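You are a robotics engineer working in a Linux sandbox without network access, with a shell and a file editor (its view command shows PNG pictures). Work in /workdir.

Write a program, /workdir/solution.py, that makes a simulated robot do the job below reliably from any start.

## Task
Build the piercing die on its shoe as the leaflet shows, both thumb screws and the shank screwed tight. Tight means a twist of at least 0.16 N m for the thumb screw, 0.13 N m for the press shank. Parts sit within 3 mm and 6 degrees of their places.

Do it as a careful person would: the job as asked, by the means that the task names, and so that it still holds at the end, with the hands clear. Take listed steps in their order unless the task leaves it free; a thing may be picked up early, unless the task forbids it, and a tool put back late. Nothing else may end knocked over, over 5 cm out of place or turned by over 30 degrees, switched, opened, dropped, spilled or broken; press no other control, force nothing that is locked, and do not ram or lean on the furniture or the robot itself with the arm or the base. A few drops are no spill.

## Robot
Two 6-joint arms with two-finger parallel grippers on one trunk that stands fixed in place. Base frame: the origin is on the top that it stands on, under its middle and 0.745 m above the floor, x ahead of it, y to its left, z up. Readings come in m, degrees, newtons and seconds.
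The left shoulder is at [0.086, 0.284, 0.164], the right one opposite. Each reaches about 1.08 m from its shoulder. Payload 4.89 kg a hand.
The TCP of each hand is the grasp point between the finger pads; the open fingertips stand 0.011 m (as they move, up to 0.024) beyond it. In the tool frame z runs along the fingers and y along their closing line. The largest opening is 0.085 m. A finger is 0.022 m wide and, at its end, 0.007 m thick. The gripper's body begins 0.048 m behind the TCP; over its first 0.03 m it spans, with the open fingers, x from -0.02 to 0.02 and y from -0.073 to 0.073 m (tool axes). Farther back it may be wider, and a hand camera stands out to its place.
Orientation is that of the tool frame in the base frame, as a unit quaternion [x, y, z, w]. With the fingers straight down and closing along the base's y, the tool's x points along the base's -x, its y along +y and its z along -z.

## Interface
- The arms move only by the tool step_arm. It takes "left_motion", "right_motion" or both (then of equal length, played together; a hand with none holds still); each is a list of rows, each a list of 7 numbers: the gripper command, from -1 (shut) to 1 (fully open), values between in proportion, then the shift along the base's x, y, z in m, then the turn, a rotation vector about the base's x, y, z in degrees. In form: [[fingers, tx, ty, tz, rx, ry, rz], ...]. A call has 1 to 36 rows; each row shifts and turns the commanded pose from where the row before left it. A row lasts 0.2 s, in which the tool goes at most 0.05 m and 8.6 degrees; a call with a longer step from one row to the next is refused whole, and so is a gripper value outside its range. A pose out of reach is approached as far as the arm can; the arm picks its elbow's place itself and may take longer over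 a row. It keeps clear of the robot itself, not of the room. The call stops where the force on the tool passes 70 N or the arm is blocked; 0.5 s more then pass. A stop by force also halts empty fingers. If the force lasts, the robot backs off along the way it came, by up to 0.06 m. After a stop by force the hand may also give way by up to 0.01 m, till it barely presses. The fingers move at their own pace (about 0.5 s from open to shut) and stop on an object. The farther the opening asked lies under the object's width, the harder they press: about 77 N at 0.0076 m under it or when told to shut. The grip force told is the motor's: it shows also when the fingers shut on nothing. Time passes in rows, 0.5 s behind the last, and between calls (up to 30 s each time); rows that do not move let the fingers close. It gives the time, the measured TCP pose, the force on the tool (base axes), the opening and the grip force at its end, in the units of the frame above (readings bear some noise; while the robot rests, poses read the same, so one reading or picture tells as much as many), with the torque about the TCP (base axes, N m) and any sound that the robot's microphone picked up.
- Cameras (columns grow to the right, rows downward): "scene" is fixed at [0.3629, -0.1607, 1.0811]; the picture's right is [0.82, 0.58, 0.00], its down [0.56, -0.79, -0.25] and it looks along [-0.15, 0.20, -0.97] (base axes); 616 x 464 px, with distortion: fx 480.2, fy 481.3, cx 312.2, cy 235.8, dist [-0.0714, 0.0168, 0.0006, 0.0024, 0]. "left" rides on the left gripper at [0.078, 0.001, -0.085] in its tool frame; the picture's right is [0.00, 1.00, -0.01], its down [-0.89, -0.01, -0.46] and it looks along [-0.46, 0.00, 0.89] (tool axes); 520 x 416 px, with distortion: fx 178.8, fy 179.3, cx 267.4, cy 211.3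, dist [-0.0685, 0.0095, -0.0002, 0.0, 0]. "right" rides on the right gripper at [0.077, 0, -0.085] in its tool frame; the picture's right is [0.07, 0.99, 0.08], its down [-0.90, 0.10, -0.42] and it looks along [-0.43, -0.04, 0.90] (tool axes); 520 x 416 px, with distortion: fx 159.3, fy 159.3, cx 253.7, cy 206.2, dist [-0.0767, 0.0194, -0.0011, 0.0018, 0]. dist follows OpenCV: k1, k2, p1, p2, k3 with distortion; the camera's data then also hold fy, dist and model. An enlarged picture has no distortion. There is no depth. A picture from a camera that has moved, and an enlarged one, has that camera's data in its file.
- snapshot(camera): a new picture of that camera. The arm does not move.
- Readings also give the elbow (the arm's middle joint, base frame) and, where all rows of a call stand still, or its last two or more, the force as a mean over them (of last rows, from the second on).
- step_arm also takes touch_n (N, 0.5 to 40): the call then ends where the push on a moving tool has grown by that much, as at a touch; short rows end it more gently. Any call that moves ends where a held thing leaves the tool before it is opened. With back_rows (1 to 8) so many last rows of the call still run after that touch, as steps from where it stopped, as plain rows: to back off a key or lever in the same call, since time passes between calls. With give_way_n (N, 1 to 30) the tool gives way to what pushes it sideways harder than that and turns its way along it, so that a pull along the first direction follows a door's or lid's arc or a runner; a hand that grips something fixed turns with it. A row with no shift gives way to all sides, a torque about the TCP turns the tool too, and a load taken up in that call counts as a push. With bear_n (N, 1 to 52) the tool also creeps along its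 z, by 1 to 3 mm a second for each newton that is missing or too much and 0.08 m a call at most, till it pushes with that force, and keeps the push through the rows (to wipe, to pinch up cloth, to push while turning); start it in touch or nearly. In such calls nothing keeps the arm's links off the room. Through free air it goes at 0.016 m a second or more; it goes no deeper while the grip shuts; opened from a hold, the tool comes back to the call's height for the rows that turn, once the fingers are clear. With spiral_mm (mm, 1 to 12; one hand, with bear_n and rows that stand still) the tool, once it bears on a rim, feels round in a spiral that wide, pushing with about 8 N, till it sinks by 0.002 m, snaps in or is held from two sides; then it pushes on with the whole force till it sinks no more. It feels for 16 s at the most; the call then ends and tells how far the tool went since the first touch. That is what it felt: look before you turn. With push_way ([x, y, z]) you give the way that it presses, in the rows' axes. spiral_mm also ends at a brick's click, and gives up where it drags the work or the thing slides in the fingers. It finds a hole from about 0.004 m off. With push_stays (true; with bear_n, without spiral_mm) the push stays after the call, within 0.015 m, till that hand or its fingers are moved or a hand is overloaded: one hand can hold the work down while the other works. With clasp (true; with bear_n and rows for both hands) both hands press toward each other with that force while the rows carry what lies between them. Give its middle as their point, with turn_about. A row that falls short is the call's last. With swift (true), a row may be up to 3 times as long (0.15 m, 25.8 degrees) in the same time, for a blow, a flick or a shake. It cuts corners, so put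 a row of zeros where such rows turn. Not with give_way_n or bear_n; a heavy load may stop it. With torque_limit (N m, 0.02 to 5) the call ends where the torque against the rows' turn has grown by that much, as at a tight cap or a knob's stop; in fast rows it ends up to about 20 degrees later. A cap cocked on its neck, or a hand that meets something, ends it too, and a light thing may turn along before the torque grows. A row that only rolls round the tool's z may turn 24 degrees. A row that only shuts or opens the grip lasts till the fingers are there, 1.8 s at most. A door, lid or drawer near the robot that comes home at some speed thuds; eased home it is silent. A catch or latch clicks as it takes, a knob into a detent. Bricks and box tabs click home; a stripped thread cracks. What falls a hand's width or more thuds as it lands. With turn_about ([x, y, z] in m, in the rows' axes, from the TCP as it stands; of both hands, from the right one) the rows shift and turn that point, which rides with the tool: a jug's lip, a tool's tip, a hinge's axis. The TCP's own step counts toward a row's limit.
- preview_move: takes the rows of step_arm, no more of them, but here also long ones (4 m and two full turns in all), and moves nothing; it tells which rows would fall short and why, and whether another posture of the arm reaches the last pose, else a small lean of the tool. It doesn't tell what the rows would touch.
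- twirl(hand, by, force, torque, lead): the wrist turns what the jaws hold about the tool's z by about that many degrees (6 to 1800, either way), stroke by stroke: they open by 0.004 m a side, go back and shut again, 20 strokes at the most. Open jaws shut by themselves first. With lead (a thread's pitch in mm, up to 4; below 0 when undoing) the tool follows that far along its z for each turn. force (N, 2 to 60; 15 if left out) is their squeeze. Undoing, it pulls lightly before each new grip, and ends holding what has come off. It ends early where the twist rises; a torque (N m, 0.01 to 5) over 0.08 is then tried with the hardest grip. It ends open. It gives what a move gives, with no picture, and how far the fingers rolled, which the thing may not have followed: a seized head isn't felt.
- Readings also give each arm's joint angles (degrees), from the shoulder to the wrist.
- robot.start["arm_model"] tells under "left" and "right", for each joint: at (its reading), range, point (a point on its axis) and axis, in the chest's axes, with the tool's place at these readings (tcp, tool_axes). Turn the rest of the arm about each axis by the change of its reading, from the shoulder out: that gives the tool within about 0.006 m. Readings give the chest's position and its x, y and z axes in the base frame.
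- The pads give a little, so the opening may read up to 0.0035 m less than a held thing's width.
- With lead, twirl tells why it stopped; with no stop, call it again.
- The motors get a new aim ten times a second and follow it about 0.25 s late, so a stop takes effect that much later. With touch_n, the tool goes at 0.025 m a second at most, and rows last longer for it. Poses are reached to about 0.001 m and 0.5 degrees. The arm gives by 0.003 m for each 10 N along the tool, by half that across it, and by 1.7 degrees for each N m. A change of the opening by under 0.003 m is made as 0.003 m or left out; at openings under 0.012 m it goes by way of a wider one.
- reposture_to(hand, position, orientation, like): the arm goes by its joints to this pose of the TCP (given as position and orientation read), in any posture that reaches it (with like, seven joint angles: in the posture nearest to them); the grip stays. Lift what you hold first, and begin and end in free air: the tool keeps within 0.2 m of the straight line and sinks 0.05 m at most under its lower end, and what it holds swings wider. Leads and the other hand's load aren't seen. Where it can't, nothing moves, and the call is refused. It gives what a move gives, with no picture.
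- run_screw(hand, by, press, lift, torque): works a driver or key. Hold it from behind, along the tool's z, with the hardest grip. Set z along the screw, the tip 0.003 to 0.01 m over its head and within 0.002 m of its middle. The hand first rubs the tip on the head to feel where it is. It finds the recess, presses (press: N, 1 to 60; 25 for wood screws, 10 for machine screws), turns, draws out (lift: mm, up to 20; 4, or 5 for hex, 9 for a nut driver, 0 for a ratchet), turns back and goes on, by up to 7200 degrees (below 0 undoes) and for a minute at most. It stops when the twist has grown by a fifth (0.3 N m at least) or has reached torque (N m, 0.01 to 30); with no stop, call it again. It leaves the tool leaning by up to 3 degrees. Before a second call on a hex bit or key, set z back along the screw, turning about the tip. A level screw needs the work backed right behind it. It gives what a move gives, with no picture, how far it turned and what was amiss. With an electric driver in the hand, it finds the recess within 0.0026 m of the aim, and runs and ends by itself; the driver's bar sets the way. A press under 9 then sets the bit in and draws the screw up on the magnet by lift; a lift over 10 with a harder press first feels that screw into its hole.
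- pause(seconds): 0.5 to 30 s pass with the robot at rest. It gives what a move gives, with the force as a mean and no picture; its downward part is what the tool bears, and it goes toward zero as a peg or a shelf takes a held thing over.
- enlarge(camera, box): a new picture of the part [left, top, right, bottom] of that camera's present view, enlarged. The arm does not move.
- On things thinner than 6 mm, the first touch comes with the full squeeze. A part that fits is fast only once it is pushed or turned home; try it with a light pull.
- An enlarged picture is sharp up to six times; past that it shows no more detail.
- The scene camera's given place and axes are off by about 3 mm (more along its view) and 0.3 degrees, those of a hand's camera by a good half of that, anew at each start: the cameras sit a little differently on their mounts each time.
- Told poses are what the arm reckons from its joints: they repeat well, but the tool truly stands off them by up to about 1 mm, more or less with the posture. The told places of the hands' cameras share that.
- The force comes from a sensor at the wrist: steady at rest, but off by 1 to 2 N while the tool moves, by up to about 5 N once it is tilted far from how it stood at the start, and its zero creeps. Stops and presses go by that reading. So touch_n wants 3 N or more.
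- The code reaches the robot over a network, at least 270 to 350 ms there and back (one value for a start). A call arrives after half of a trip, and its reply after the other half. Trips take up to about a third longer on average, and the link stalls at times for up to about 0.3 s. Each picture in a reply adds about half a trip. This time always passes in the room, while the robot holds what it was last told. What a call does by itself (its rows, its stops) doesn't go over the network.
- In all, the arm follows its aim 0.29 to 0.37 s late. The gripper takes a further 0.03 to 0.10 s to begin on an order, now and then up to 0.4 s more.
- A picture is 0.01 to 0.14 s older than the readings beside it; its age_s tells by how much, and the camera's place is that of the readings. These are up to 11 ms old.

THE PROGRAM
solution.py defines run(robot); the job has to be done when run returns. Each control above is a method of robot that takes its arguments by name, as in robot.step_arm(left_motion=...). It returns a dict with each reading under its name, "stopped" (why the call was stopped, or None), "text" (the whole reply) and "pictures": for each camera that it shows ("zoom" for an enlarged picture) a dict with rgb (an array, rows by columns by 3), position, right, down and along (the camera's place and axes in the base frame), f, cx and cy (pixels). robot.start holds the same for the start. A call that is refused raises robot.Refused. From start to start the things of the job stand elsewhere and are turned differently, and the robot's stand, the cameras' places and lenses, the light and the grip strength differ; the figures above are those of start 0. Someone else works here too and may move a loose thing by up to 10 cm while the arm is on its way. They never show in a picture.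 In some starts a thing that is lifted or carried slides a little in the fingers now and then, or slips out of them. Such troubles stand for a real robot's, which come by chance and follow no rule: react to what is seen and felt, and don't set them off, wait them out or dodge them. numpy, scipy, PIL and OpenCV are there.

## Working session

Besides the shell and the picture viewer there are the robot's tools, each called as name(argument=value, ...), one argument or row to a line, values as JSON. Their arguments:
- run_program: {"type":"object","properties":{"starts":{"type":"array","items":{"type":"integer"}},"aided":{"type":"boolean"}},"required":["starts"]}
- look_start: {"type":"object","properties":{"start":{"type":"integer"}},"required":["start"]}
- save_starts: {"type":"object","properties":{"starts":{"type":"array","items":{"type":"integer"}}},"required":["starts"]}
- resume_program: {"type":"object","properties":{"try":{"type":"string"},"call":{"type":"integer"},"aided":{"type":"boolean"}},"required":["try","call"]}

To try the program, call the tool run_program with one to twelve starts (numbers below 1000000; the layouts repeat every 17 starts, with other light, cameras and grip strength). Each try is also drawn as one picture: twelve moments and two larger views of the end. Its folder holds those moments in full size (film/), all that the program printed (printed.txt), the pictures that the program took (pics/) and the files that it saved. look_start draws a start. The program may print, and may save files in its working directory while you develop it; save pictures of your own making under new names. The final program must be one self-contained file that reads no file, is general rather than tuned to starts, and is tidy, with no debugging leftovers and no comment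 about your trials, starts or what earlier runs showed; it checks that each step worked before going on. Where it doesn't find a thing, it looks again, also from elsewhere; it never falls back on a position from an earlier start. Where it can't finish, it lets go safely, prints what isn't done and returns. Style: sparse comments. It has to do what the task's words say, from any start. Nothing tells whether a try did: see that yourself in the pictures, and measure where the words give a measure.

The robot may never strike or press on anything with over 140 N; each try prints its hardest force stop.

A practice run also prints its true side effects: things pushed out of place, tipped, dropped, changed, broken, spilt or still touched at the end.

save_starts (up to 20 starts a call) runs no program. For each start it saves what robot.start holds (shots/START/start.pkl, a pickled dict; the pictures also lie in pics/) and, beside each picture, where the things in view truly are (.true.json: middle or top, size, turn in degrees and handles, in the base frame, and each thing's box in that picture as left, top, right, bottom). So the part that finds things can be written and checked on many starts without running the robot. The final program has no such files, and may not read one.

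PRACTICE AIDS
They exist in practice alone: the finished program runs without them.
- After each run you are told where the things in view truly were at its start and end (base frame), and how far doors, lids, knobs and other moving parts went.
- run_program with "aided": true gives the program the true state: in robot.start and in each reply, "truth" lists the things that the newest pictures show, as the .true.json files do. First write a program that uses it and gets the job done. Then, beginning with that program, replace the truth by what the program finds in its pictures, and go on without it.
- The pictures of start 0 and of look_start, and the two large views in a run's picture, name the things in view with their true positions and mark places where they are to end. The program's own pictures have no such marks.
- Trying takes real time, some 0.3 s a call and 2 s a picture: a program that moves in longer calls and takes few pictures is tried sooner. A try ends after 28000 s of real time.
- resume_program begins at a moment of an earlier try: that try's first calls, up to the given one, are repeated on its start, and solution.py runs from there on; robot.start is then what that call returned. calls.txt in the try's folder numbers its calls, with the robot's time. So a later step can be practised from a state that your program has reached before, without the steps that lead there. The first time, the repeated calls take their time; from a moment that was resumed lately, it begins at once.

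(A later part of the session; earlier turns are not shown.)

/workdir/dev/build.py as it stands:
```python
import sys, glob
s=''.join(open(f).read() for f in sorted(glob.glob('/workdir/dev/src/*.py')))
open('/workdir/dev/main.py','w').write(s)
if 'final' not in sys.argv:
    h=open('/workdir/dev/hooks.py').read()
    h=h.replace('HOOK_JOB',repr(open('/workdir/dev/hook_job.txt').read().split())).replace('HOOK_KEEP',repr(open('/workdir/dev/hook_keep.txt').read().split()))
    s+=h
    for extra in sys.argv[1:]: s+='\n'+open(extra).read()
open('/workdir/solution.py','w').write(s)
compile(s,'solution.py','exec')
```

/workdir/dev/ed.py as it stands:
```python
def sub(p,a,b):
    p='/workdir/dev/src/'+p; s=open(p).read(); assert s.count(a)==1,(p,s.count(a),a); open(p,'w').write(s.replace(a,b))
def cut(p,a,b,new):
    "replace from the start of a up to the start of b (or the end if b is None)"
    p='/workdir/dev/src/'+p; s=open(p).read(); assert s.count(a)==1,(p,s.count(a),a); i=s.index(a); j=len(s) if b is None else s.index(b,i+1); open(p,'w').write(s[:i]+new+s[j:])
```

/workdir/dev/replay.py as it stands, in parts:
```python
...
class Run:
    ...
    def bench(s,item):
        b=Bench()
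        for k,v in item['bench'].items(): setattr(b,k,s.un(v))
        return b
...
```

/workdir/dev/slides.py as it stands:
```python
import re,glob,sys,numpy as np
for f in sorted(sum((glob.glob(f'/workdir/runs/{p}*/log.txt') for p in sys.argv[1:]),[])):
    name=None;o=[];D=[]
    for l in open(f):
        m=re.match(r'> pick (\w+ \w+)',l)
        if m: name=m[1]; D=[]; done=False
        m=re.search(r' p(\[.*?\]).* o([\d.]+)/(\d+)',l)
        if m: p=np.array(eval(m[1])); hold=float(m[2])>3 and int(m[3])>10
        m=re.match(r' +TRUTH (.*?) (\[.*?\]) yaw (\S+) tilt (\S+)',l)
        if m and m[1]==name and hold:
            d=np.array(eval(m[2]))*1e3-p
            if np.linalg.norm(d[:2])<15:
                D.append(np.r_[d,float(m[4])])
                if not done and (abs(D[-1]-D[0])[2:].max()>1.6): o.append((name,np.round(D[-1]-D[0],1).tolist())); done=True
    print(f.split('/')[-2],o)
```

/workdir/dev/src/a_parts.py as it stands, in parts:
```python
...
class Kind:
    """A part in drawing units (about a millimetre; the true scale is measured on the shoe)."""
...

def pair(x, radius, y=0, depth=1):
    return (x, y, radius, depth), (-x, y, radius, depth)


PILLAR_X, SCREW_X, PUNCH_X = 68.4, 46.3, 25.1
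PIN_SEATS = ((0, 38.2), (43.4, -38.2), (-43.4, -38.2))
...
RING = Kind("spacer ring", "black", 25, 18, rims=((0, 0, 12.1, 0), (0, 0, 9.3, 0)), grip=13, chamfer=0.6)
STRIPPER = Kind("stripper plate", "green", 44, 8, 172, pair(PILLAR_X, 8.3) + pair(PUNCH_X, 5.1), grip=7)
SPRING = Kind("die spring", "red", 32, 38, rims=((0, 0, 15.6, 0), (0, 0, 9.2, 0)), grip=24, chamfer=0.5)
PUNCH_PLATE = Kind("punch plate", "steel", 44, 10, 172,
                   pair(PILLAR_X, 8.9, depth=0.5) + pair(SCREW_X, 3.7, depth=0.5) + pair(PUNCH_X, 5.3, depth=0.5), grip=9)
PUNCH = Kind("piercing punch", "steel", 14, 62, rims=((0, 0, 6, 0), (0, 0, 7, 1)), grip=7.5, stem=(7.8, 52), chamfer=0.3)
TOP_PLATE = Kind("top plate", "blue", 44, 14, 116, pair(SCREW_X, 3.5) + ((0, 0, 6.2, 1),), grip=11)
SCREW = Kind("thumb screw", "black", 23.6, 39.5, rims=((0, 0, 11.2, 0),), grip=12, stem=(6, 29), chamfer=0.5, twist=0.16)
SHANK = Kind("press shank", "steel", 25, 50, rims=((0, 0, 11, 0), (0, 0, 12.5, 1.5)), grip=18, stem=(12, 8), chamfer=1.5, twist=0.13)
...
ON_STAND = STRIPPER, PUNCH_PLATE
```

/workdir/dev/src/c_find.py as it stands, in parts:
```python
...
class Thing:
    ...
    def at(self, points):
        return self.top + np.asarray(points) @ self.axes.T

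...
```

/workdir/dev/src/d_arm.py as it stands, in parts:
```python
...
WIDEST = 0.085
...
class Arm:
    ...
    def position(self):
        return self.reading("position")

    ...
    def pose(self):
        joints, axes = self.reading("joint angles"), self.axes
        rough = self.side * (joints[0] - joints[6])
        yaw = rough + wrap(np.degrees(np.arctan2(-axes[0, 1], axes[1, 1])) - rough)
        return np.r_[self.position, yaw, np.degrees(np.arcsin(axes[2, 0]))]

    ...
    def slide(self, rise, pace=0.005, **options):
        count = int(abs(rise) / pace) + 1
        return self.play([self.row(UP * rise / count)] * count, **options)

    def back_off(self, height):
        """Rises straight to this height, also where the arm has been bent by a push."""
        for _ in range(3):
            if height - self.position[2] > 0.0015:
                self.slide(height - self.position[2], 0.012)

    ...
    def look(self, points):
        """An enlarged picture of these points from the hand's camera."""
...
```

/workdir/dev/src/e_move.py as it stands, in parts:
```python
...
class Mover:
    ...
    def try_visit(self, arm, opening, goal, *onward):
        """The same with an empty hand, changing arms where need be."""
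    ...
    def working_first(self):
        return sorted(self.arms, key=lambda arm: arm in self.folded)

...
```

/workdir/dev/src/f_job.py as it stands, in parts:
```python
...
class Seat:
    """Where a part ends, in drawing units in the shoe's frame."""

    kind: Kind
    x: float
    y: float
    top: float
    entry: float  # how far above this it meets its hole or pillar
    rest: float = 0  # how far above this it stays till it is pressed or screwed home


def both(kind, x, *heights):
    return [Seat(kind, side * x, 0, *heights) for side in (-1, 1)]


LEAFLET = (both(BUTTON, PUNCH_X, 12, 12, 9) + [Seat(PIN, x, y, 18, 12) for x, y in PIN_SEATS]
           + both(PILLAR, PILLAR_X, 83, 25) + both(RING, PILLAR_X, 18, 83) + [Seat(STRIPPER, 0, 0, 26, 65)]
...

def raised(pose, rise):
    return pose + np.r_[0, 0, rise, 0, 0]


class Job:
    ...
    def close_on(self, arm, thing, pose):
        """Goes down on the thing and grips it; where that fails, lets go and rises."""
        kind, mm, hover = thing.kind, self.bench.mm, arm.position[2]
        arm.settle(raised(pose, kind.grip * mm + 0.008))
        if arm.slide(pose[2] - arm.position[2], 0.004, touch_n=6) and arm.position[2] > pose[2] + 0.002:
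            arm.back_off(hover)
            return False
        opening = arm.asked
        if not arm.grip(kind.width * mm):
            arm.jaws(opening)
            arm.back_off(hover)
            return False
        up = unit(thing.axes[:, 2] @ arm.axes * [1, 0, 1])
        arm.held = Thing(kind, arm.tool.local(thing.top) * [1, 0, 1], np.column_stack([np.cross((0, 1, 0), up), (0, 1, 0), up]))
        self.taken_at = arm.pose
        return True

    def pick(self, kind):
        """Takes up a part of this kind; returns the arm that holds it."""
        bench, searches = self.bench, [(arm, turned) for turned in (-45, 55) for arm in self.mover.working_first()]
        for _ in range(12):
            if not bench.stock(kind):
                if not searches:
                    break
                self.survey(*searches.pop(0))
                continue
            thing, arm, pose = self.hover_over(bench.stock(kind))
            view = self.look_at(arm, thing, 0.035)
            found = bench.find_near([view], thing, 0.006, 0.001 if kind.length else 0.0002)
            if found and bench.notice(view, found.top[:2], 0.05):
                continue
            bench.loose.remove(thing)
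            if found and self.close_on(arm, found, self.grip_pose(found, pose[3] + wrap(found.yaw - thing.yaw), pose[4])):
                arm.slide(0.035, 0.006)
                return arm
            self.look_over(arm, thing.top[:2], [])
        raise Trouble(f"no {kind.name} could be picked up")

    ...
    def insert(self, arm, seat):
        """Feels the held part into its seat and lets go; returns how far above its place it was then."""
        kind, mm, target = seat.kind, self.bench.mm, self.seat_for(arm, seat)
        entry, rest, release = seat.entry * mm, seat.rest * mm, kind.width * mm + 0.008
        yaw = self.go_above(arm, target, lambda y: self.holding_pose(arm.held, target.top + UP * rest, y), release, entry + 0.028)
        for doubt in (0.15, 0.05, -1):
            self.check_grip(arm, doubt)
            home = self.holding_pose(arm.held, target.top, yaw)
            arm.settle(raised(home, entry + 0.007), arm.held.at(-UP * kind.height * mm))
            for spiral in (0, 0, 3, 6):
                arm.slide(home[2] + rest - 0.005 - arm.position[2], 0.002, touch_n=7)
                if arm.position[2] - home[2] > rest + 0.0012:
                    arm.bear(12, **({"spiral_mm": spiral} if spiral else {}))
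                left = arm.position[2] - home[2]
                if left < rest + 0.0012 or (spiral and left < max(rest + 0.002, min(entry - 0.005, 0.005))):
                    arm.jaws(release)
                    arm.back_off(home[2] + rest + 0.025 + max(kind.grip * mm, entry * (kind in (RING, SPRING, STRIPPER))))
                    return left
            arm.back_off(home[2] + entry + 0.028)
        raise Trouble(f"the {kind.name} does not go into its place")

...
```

```bash
cd /workdir
python3 - <<'E'
exec(open('/workdir/dev/ed.py').read())
sub('a_parts.py','''def pair(x, radius, y=0, depth=1):
    return (x, y, radius, depth), (-x, y, radius, depth)''','''def pair(x, radius, depth=0):
    return (x, 0, radius, depth), (-x, 0, radius, depth)''')
sub('a_parts.py','44, 8, 172, pair(PILLAR_X, 8.3) + pair(PUNCH_X, 5.1), grip=7)','43.7, 8, 171.5, pair(PILLAR_X, 9.1) + pair(PUNCH_X, 5.2), grip=12)')
cut('a_parts.py','PUNCH_PLATE = Kind','PUNCH = Kind','''PUNCH_PLATE = Kind("punch plate", "steel", 43.5, 10, 171.5, pair(PILLAR_X, 9.6) + pair(SCREW_X, 4.3) + pair(PUNCH_X, 5.8), grip=14)
''')
sub('a_parts.py','44, 14, 116, pair(SCREW_X, 3.5) + ((0, 0, 6.2, 1),), grip=11)','43.6, 14, 115.3, pair(SCREW_X, 4) + ((0, 0, 7.2, 0),), grip=12.3)')
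sub('a_parts.py','grip=7.5, stem=(7.8, 52)','grip=13, stem=(7.8, 52)')
sub('f_job.py','''pressed or screwed home
''','''pressed or screwed home
    drop: float = 0  # how far above this it is let go, where the fingers have no room
''')
sub('f_job.py','''def both(kind, x, *heights):
    return [Seat(kind, side * x, 0, *heights) for side in (-1, 1)]''','''def both(kind, x, top, entry, **more):
    return [Seat(kind, side * x, 0, top, entry, **more) for side in (-1, 1)]''')
cut('f_job.py','LEAFLET = (','def raised','''LEAFLET = [
    *both(BUTTON, PUNCH_X, 12, 12, rest=9),
    *(Seat(PIN, x, y, 17.6, 12.4) for x, y in PIN_SEATS),
    *both(PILLAR, PILLAR_X, 82, 26),
    *both(RING, PILLAR_X, 18, 82),
    Seat(STRIPPER, 0, 0, 26, 64, drop=5),
    *both(SPRING, PILLAR_X, 64, 56),
    Seat(PUNCH_PLATE, 0, 0, 74, 18),
    *both(PUNCH, PUNCH_X, 84, 52, drop=4.5),
    Seat(TOP_PLATE, 0, 0, 88, 10),
    *both(SCREW, SCREW_X, 108, 19.5, rest=5.5),
    Seat(SHANK, 0, 0, 130, 8, rest=7),
]


''')
sub('f_job.py','''        entry, rest, release = seat.entry * mm, seat.rest * mm, kind.width * mm + 0.008
''','''        entry, rest, release = seat.entry * mm, (seat.rest + seat.drop) * mm, kind.width * mm + 0.008
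''')
sub('f_job.py','home[2] + rest - 0.005 - arm.position[2]','home[2] + rest - 0.005 * (not seat.drop) - arm.position[2]')
sub('f_job.py','''        if arm.slide(pose[2] - arm.position[2], 0.004, touch_n=6) and arm.position[2] > pose[2] + 0.002:
            arm.back_off(hover)
            return False
''','''        if arm.slide(pose[2] - arm.position[2], 0.003, touch_n=6):
            if arm.position[2] > pose[2] + 0.004:
                arm.back_off(hover)
                return False
            arm.slide(0.0025)
''')
sub('f_job.py','0.006, 0.001 if kind.length else 0.0002)','0.006, 0.001 if kind in ON_STAND else 0.0001)')
E
cat > dev/side.py <<'E'
_sc=Job.stand_clear
def _side(self):
    arm=self.mover.working_first()[0]; arm.back_off(0.2); s=self.bench.shoe
    if self.mover.try_visit(arm,WIDEST,np.r_[s.top[:2]+(0.13,0),0.1,arm.side*180,0]): arm.look(s.at(np.array([(x,0,z) for x in(-0.1,0.1) for z in(-0.02,0.14)])))
    _sc(self)
Job.stand_clear=_side
E
python3 dev/build.py dev/side.py
```

```text
(no output)
```

run_program(
  starts=[22,27,28,29],
  aided=true,
)

```text
start 22: the program ran to its end; ended at 488 s after 237 calls; force stops 0; side effects: none; picture: runs/014_start22/film.png
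truly, at the start (base frame, m): guide pillar middle [0.232, -0.32, 0.052], turned 87.0 degrees; die button middle [0.137, 0.262, 0.005], turned 101.0 degrees; spacer ring middle [0.293, 0.048, 0.002], turned 86.0 degrees; die spring middle [0.053, 0.192, 0.012], turned 106.0 degrees; piercing punch middle [0.241, 0.255, 0.029], turned 24.0 degrees; guide pillar middle [0.219, -0.262, 0.052], turned 132.0 degrees; die button middle [0.262, 0.175, 0.005], turned 118.0 degrees; spacer ring middle [0.233, 0.056, 0.002], turned 123.0 degrees; die spring middle [0.216, 0.115, 0.012], turned 81.0 degrees; piercing punch middle [0.288, 0.27, 0.029], turned -167.0 degrees; gauge pin middle [0.206, -0.204, 0.013], turned 132.0 degrees; gauge pin middle [0.267, -0.251, 0.013], turned 78.0 degrees; gauge pin middle [0.254, -0.194, 0.013], turned -124.0 degrees; stripper plate middle [0.019, -0.185, 0.017], turned 98.0 degrees; punch plate middle [0.132, -0.186, 0.018], turned -112.0 degrees; top plate middle [-0.012, 0.184, 0.0], turned 88.0 degrees
truly, at the end (base frame, m): guide pillar middle [0.141, -0.049, 0.052], turned 90.0 degrees; die button middle [0.14, 0.043, 0.024], turned 93.0 degrees; spacer ring middle [0.293, 0.048, 0.002], turned 86.0 degrees; die spring middle [0.053, 0.192, 0.012], turned 106.0 degrees; piercing punch middle [0.241, 0.255, 0.029], turned 24.0 degrees; guide pillar middle [0.139, 0.084, 0.052], turned 141.0 degrees; die button middle [0.141, -0.007, 0.024], turned 102.0 degrees; spacer ring middle [0.141, -0.049, 0.033], turned 58.0 degrees; die spring middle [0.216, 0.115, 0.012], turned 81.0 degrees; piercing punch middle [0.288, 0.27, 0.029], turned -167.0 degrees; gauge pin middle [0.178, -0.024, 0.026], turned -148.0 degrees; gauge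 pin middle [0.177, 0.061, 0.026], turned 70.0 degrees; gauge pin middle [0.103, 0.017, 0.026], turned 39.0 degrees; stripper plate middle [0.019, -0.185, 0.017], turned 98.0 degrees; punch plate middle [0.132, -0.186, 0.018], turned -112.0 degrees; top plate middle [-0.012, 0.184, 0.0], turned 88.0 degrees
<run_path>.Trouble: the spacer ring does not sit in its place

start 27: the program ran to its end; ended at 4 s after 2 calls; force stops 0; side effects: none; picture: runs/014_start27/film.png
truly, at the start (base frame, m): guide pillar middle [0.243, -0.262, 0.054], turned 163.0 degrees; die button middle [0.293, 0.204, 0.009], turned 81.0 degrees; spacer ring middle [0.243, 0.157, 0.007], turned 63.0 degrees; die spring middle [0.051, 0.16, 0.016], turned 64.0 degrees; piercing punch middle [0.249, 0.336, 0.033], turned -109.0 degrees; guide pillar middle [0.231, -0.208, 0.054], turned 128.0 degrees; die button middle [0.302, 0.118, 0.009], turned 75.0 degrees; spacer ring middle [0.256, 0.064, 0.007], turned 85.0 degrees; die spring middle [0.241, 0.249, 0.016], turned 60.0 degrees; piercing punch middle [0.293, 0.351, 0.033], turned 19.0 degrees; gauge pin middle [0.22, -0.154, 0.018], turned -106.0 degrees; gauge pin middle [0.277, -0.199, 0.018], turned 83.0 degrees; gauge pin middle [0.265, -0.144, 0.018], turned 68.0 degrees; stripper plate middle [0.053, -0.204, 0.021], turned 107.0 degrees; punch plate middle [0.114, -0.186, 0.022], turned 109.0 degrees; top plate middle [0.057, 0.27, 0.005], turned 142.0 degrees
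truly, at the end (base frame, m): guide pillar middle [0.243, -0.262, 0.054], turned 163.0 degrees; die button middle [0.293, 0.204, 0.009], turned 81.0 degrees; spacer ring middle [0.243, 0.157, 0.007], turned 63.0 degrees; die spring middle [0.051, 0.16, 0.016], turned 64.0 degrees; piercing punch middle [0.249, 0.336, 0.033], turned -109.0 degrees; guide pillar middle [0.231, -0.208, 0.054], turned 128.0 degrees; die button middle [0.302, 0.118, 0.009], turned 75.0 degrees; spacer ring middle [0.256, 0.064, 0.007], turned 85.0 degrees; die spring middle [0.241, 0.249, 0.016], turned 60.0 degrees; piercing punch middle [0.293, 0.351, 0.033], turned 19.0 degrees; gauge pin middle [0.22, -0.154, 0.018], turned -106.0 degrees; gauge pin middle [0.277, -0.199, 0.018], turned 83.0 degrees; gauge pin middle [0.265, -0.144, 0.018], turned 68.0 degrees; stripper plate middle [0.053, -0.204, 0.021], turned 107.0 degrees; punch plate middle [0.114, -0.186, 0.022], turned 109.0 degrees; top plate middle [0.057, 0.27, 0.005], turned 142.0 degrees
<run_path>.Trouble: the left arm did not arrive (it fell short)

start 28: the program ran to its end; ended at 566 s after 282 calls; force stops 0; side effects: none; picture: runs/014_start28/film.png
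truly, at the start (base frame, m): guide pillar middle [0.206, -0.287, 0.058], turned -138.0 degrees; die button middle [0.324, -0.057, 0.011], turned 90.0 degrees; spacer ring middle [0.279, -0.018, 0.009], turned 93.0 degrees; die spring middle [0.18, 0.17, 0.018], turned 106.0 degrees; piercing punch middle [0.245, 0.196, 0.035], turned 149.0 degrees; guide pillar middle [0.195, -0.23, 0.058], turned 157.0 degrees; die button middle [0.072, 0.298, 0.011], turned 145.0 degrees; spacer ring middle [0.33, 0.145, 0.009], turned 88.0 degrees; die spring middle [0.332, -0.001, 0.018], turned 98.0 degrees; piercing punch middle [0.291, 0.211, 0.035], turned 161.0 degrees; gauge pin middle [0.184, -0.174, 0.02], turned 178.0 degrees; gauge pin middle [0.242, -0.221, 0.02], turned -34.0 degrees; gauge pin middle [0.231, -0.164, 0.02], turned 68.0 degrees; stripper plate middle [0.024, -0.156, 0.025], turned -77.0 degrees; punch plate middle [0.097, -0.143, 0.026], turned 102.0 degrees; top plate middle [0.043, 0.217, 0.007], turned 90.0 degrees
truly, at the end (base frame, m): guide pillar middle [0.154, 0.088, 0.058], turned -122.0 degrees; die button middle [0.164, -0.002, 0.031], turned 78.0 degrees; spacer ring middle [0.279, -0.018, 0.009], turned 93.0 degrees; die spring middle [0.18, 0.17, 0.018], turned 106.0 degrees; piercing punch middle [0.245, 0.196, 0.035], turned 149.0 degrees; guide pillar middle [0.169, -0.043, 0.058], turned 164.0 degrees; die button middle [0.159, 0.047, 0.031], turned 118.0 degrees; spacer ring middle [0.168, -0.043, 0.039], turned 12.0 degrees; die spring middle [0.332, -0.001, 0.018], turned 98.0 degrees; piercing punch middle [0.291, 0.211, 0.035], turned 161.0 degrees; gauge pin middle [0.202, -0.015, 0.033], turned 126.0 degrees; gauge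 pin middle [0.193, 0.068, 0.033], turned -42.0 degrees; gauge pin middle [0.125, 0.019, 0.033], turned -118.0 degrees; stripper plate middle [0.024, -0.156, 0.025], turned -77.0 degrees; punch plate middle [0.097, -0.143, 0.026], turned 102.0 degrees; top plate middle [0.043, 0.217, 0.007], turned 90.0 degrees
<run_path>.Trouble: the spacer ring does not sit in its place

start 29: the program ran to its end; ended at 970 s after 477 calls; force stops 0; side effects: the hand isn't clear of ds screw0; picture: runs/014_start29/film.png
truly, at the start (base frame, m): guide pillar middle [0.26, -0.288, 0.052], turned 155.0 degrees; die button middle [0.311, -0.079, 0.007], turned 90.0 degrees; spacer ring middle [0.206, 0.258, 0.004], turned 106.0 degrees; die spring middle [0.083, 0.188, 0.013], turned 98.0 degrees; piercing punch middle [0.3, 0.188, 0.03], turned 15.0 degrees; guide pillar middle [0.269, -0.232, 0.052], turned -173.0 degrees; die button middle [0.258, 0.087, 0.007], turned 59.0 degrees; spacer ring middle [0.303, 0.012, 0.004], turned 90.0 degrees; die spring middle [0.344, -0.038, 0.013], turned 100.0 degrees; piercing punch middle [0.347, 0.18, 0.03], turned -11.0 degrees; gauge pin middle [0.278, -0.177, 0.015], turned 1.0 degrees; gauge pin middle [0.316, -0.24, 0.015], turned -134.0 degrees; gauge pin middle [0.325, -0.184, 0.015], turned 151.0 degrees; stripper plate middle [0.104, -0.218, 0.019], turned -99.0 degrees; punch plate middle [0.022, -0.223, 0.02], turned -112.0 degrees; top plate middle [0.021, 0.173, 0.002], turned 85.0 degrees
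truly, at the end (base frame, m): guide pillar middle [0.161, -0.07, 0.052], turned 157.0 degrees; die button middle [0.172, 0.018, 0.025], turned 124.0 degrees; die spring middle [0.176, 0.057, 0.068], turned 73.0 degrees; guide pillar middle [0.176, 0.057, 0.052], turned -160.0 degrees; spacer ring middle [0.162, -0.07, 0.034], turned 31.0 degrees; die spring middle [0.162, -0.07, 0.068], turned 81.0 degrees; piercing punch middle [0.172, 0.016, 0.075], turned 4.0 degrees; gauge pin middle [0.2, -0.05, 0.027], turned 92.0 degrees; gauge pin middle [0.209, 0.031, 0.027], turned -18.0 degrees; gauge pin middle [0.133, -0.001, 0.027], turned 113.0 degrees; stripper plate middle [0.169, -0.006, 0.046], turned -97.0 degrees; punch plate middle [0.169, -0.007, 0.09], turned -97.0 degrees; top plate middle [0.169, -0.007, 0.102], turned 83.0 degrees; thumb screw middle [0.163, -0.05, 0.112], turned 7.0 degrees; thumb screw middle [0.356, 0.235, 0.02], turned -25.0 degrees; press shank middle [0.343, 0.295, 0.032], turned 80.0 degrees
<run_path>.Trouble: the right arm did not arrive (it fell short)
```

```bash
cd /workdir; wc dev/src/*.py; cat dev/src/a_parts.py dev/src/b_vision.py
```

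```text
   69   474  3114 dev/src/a_parts.py
  186  1144  8935 dev/src/b_vision.py
  271  1683 13526 dev/src/c_find.py
  222  1259 10702 dev/src/d_arm.py
  149   823  7032 dev/src/e_move.py
  392  2137 19096 dev/src/f_job.py
 1289  7520 62405 total
"""Builds the piercing die on its shoe, in the order of the leaflet."""
from collections import Counter
from dataclasses import dataclass, field

import cv2
import numpy as np
from scipy.optimize import least_squares
from scipy.spatial.transform import Rotation

UP = np.array([0.0, 0.0, 1.0])


class Trouble(Exception):
    """A step did not work."""


class Slipped(Trouble):
    """The held part has left the fingers."""


# ---------------------------------------------------------------- the kit


@dataclass(frozen=True)
class Kind:
    """A part in drawing units (about a millimetre; the true scale is measured on the shoe)."""

    name: str
    colour: str
    width: float
    height: float
    length: float = 0  # 0 for round parts
    rims: tuple = ()  # circles seen from above: x, y, radius, depth under the top
    grip: float = 0  # how far the fingertips reach under the top
    stem: tuple = None  # width and length of a thinner lower end
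    chamfer: float = 1  # at the lower end
    push: float = 15  # N that it may be pressed home with
    twist: float = 0  # N m that count as tight


def pair(x, radius, depth=0):
    return (x, 0, radius, depth), (-x, 0, radius, depth)


PILLAR_X, SCREW_X, PUNCH_X = 68.4, 46.3, 25.1
PIN_SEATS = ((0, 38.2), (43.4, -38.2), (-43.4, -38.2))

SHOE = Kind("shoe", "grey", 107.6, 32, 195.4,
            pair(PILLAR_X, 8.6, depth=0.7) + pair(PUNCH_X, 11.8, depth=0.5) + tuple((*p, 4.6, 0.7) for p in PIN_SEATS))
RACK = Kind("rack", "wood", 100, 19.5, 180)
PIN = Kind("gauge pin", "black", 13, 30, rims=((0, 0, 5.5, 0), (0, 0, 6.5, 1)), grip=14, stem=(7.8, 12), chamfer=2, push=50)
BUTTON = Kind("die button", "brass", 22, 24, rims=((0, 0, 10.1, 0), (0, 0, 4.75, 0)), grip=12, push=52)
PILLAR = Kind("guide pillar", "steel", 16, 108, rims=((0, 0, 6, 0), (0, 0, 8, 2)), grip=28, chamfer=2, push=50)
RING = Kind("spacer ring", "black", 25, 18, rims=((0, 0, 12.1, 0), (0, 0, 9.3, 0)), grip=13, chamfer=0.6)
STRIPPER = Kind("stripper plate", "green", 43.7, 8, 171.5, pair(PILLAR_X, 9.1) + pair(PUNCH_X, 5.2), grip=12)
SPRING = Kind("die spring", "red", 32, 38, rims=((0, 0, 15.6, 0), (0, 0, 9.2, 0)), grip=24, chamfer=0.5)
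PUNCH_PLATE = Kind("punch plate", "steel", 43.5, 10, 171.5, pair(PILLAR_X, 9.6) + pair(SCREW_X, 4.3) + pair(PUNCH_X, 5.8), grip=14)
PUNCH = Kind("piercing punch", "steel", 14, 62, rims=((0, 0, 6, 0), (0, 0, 7, 1)), grip=13, stem=(7.8, 52), chamfer=0.3)
TOP_PLATE = Kind("top plate", "blue", 43.6, 14, 115.3, pair(SCREW_X, 4) + ((0, 0, 7.2, 0),), grip=12.3)
SCREW = Kind("thumb screw", "black", 23.6, 39.5, rims=((0, 0, 11.2, 0),), grip=12, stem=(6, 29), chamfer=0.5, twist=0.16)
SHANK = Kind("press shank", "steel", 25, 50, rims=((0, 0, 11, 0), (0, 0, 12.5, 1.5)), grip=18, stem=(12, 8), chamfer=1.5, twist=0.13)

KIT = {PIN: 3, BUTTON: 2, PILLAR: 2, RING: 2, STRIPPER: 1, SPRING: 2, PUNCH_PLATE: 1, PUNCH: 2, TOP_PLATE: 1, SCREW: 2,
       SHANK: 1}
RACKED = {PILLAR: 114, PIN: 36, PUNCH: 68, SCREW: 45.5, SHANK: 64}  # their tops' heights in the racks
RACK_LOADS = (PILLAR, PIN), (PUNCH, SCREW, SHANK)
ON_STAND = STRIPPER, PUNCH_PLATE


# ---------------------------------------------------------------- pictures


def turn(degrees):
    return Rotation.from_euler("z", degrees, degrees=True).as_matrix()


def pitched(degrees):
    c, s = np.cos(np.radians(degrees)), np.sin(np.radians(degrees))
    return np.array([[c, 0, s], [0, 1, 0], [-s, 0, c]])


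def wrap(angle, period=360.0):
    return (angle + period / 2) % period - period / 2


def unit(v):
    return v / (np.linalg.norm(v, axis=-1, keepdims=True) + 1e-12)


class View:
    """An enlarged picture. `fix` corrects the told camera pose: shift and turn in camera axes."""

    def __init__(self, picture, fix, hulls=()):
        self.rgb = cv2.GaussianBlur(picture["rgb"].astype(np.float32), (0, 0), 0.8)
        self.log = np.log(self.rgb + 25)
        self.told_place = np.array(picture["position"], float)
        self.told_axes = np.array([picture[k] for k in ("right", "down", "along")], float)
        self.f = picture["f"]
        self.centre = np.array([picture["cx"], picture["cy"]])
        self.correct(fix)
        self.free = np.zeros(self.rgb.shape[:2], np.float32)
        self.free[2:-2, 2:-2] = 1
        for hull in hulls:
            self.hide(hull)

    def correct(self, fix):
        self.place = self.told_place + fix[:3] @ self.told_axes
        self.axes = Rotation.from_rotvec(fix[3:]).as_matrix() @ self.told_axes

    def hide(self, points):
        corners = np.clip(self.project(points), -20000, 20000).astype(np.int32)
        cv2.fillConvexPoly(self.free, cv2.convexHull(corners), 0)

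    def project(self, points):
        local = (points - self.place) @ self.axes.T
        return local[..., :2] / np.maximum(local[..., 2:], 0.005) * self.f + self.centre

    def laid_flat(self, image, corner, step, shape):
        lens = np.array([[self.f, 0, self.centre[0]], [0, self.f, self.centre[1]], [0, 0, 1]])
        grid = np.column_stack([(0, step, 0), (step, 0, 0), corner - self.place])
        return cv2.warpPerspective(image, lens @ self.axes @ grid, shape[::-1], flags=cv2.INTER_LINEAR | cv2.WARP_INVERSE_MAP)

    def pixel(self, point):
        return float((point - self.place) @ self.axes[2]) / self.f

    def sees(self, points):
        return sample(self.free, self.project(np.atleast_2d(points))[None])[0] > 0.99


def sample(image, pixels):
    return cv2.remap(image, np.clip(pixels, -9, 9999).astype(np.float32), None, cv2.INTER_LINEAR)


# Edges are arrays of rows [point, tangent].
def circle(x, y, radius, z=0.0, count=48):
    a = np.arange(count) * 2 * np.pi / count
    c, s, o = np.cos(a), np.sin(a), np.zeros(count)
    return np.column_stack([x + radius * c, y + radius * s, z + o, -s, c, o])


def line(a, b, count):
    a, b = np.array(a, float), np.array(b, float)
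    t = (np.arange(count)[:, None] + 0.5) / count
    return np.hstack([a + t * (b - a), np.tile(unit(b - a), (count, 1))])


def placed(edges, origin, axes, scale=1.0):
    return np.hstack([origin + scale * edges[:, :3] @ axes.T, edges[:, 3:] @ axes.T])


def edge_fields(log, floor):
    """The direction of the edges, as cosine and sine of twice the gradient's angle; faint ones count less."""
    gx, gy = (cv2.Sobel(log, cv2.CV_32F, i, 1 - i) / 8 for i in (0, 1))
    xx, yy, xy = (np.einsum("ijk,ijk->ij", a, b) / 3 for a, b in ((gx, gx), (gy, gy), (gx, gy)))
    return np.dstack([xx - yy, 2 * xy]) / (xx + yy + floor**2)[..., None]


def edge_scores(view, models, blur):
    """How well the picture bears out each of many edge models."""
    fields = edge_fields(cv2.GaussianBlur(view.log, (0, 0), blur), 0.04 / blur)
    pixels = view.project(models[..., :3])
    u, v = np.moveaxis(unit(view.project(models[..., :3] + 1e-4 * models[..., 3:]) - pixels), -1, 0)
    found, free = sample(fields, pixels), sample(view.free, pixels)
    return (free * (found[..., 0] * (u * u - v * v) - found[..., 1] * 2 * u * v)).sum(1) / np.maximum(free.sum(1), 0.6 * u.shape[1])


class Plane:
    """The pictures laid onto a level plane: mean colour and mean edge direction per cell."""

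    def __init__(self, views, z, low, high, step):
        self.low, self.step, self.z = np.array(low, float), step, z
        x, y = (np.arange(low[i], high[i], step) for i in (0, 1))
        self.xy = np.stack(np.meshgrid(x, y, indexing="ij"), -1)
        total = np.zeros((len(x), len(y), 5), np.float32)
        weights = np.zeros((len(x), len(y)), np.float32)
        for view in views:
            free = cv2.erode(view.laid_flat(view.free, (x[0], y[0], z), step, weights.shape), np.ones((5, 5))) > 0.99
            if not free.any():
                continue
            column, row, columns, rows = cv2.boundingRect(free.astype(np.uint8))
            part = np.s_[row:row + rows, column:column + columns]
            blurred = cv2.GaussianBlur(view.log, (0, 0), max(0.4 * step * view.f / (view.place[2] - z), 0.3))
            log = view.laid_flat(blurred, (x[row], y[column], z), step, (rows, columns))
            aside = (x[part[0], None] - view.place[0]) ** 2 + (y[part[1]] - view.place[1]) ** 2
            weight = free[part] / (1 + aside / (view.place[2] - z) ** 2).astype(np.float32) ** 4
            total[part] += weight[..., None] * np.dstack([log, edge_fields(log, 0.03)])
            weights[part] += weight
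        total /= weights[..., None] + 1e-6
        self.seen = weights > 0
        self.log = total[..., :3]
        self.fields = [np.ascontiguousarray(total[..., i]) for i in (3, 4)]

    def gather(self, field, points, values):
        """At each cell, the mean of `values` times the field at these offsets."""
        cells = points[:, :2] / self.step
        half = int(np.abs(cells).max()) + 2
        kernel = np.zeros((2 * half + 1, 2 * half + 1), np.float32)
        whole = np.floor(cells).astype(int)
        for corner in ((0, 0), (0, 1), (1, 0), (1, 1)):
            share = np.prod(1 - np.abs(cells - whole - corner), axis=1)
            np.add.at(kernel, tuple((whole + corner + half).T), share * values)
        return cv2.filter2D(field, -1, kernel / len(points), borderType=cv2.BORDER_CONSTANT)

    def match(self, edges):
        tx, ty = edges[:, 3], edges[:, 4]
        return self.gather(self.fields[0], edges, ty * ty - tx * tx) + self.gather(self.fields[1], edges, -2 * tx * ty)


def find_edges(view, edges, band):
    """For each model point, the strongest picture edge across it within `band` metres."""
    pixels = view.project(edges[:, :3])
    along = unit(view.project(edges[:, :3] + 1e-4 * edges[:, 3:]) - pixels)
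    normal = along[:, ::-1] * [1, -1]
    reach = max(band / view.pixel(edges[:, :3].mean(0)), 1.5)
    offsets = np.arange(-np.ceil(reach) - 1, np.ceil(reach) + 1.1, 0.5)
    across = pixels[:, None] + offsets[:, None] * normal[:, None]
    profile = sum(sample(view.rgb, across + k * along[:, None]) for k in (-1.5, 0, 1.5)) / 3
    profile /= profile.mean(1, keepdims=True) + 25
    slope = np.sqrt(((profile[:, 2:] - profile[:, :-2]) ** 2).mean(2))
    before, here, after = slope[:, :-2], slope[:, 1:-1], slope[:, 2:]
    offsets = offsets[2:-2]
    peaks = here * ((here >= before) & (here >= after))
    best = np.arange(len(edges)), (np.sqrt(peaks) * np.exp(-0.7 * (offsets / reach) ** 2)).argmax(1)
    bend = np.minimum(before[best] - 2 * here[best] + after[best], -1e-9)
    shift = offsets[best[1]] + np.clip(0.25 * (before[best] - after[best]) / bend, -0.5, 0.5)
    free = sample(view.free, across).min(1) > 0.99
    weight = free * peaks[best] ** 2 / (peaks[best] ** 2 + 0.025**2)
    return pixels + shift[:, None] * normal, normal, weight, free


def fit(views, model, start, spread, bands=(0.0015, 0.0008, 0.0005)):
    """Fits `model(parameters, view) -> edges` to the pictures; `spread` is how far each may stray.

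    Returns the parameters and the share of the visible edges that the pictures bear out."""
    start, spread = np.array(start, float), np.array(spread, float)
    change = np.zeros(len(start))
    for band in bands:
        found = [find_edges(view, model(start + change * spread, view), band) for view in views]
        weight, free = (np.concatenate([f[i] for f in found]) for i in (2, 3))

        def misses(c):
            return np.concatenate([((view.project(model(start + c * spread, view)[:, :3]) - f[0]) * f[1]).sum(1)
                                   for view, f in zip(views, found)])

        miss = misses(change)
        slopes = np.column_stack([(misses(change + 0.01 * e) - miss) / 0.01 for e in np.eye(len(start))])
        step = np.zeros(len(start))
        for soft in (4, 2, 1, 0.7, 0.7, 0.7):
            w = 0.25 * weight / (1 + ((miss + slopes @ step) / soft) ** 2)
            step = -np.linalg.solve(slopes.T * w @ slopes + np.eye(len(start)), slopes.T @ (w * miss) + change)
        change += step
    support = weight * np.exp(-0.5 * (miss + slopes @ step) ** 2)
    return start + change * spread, float(support.sum() / max(free.sum(), 0.3 * len(free)))
```

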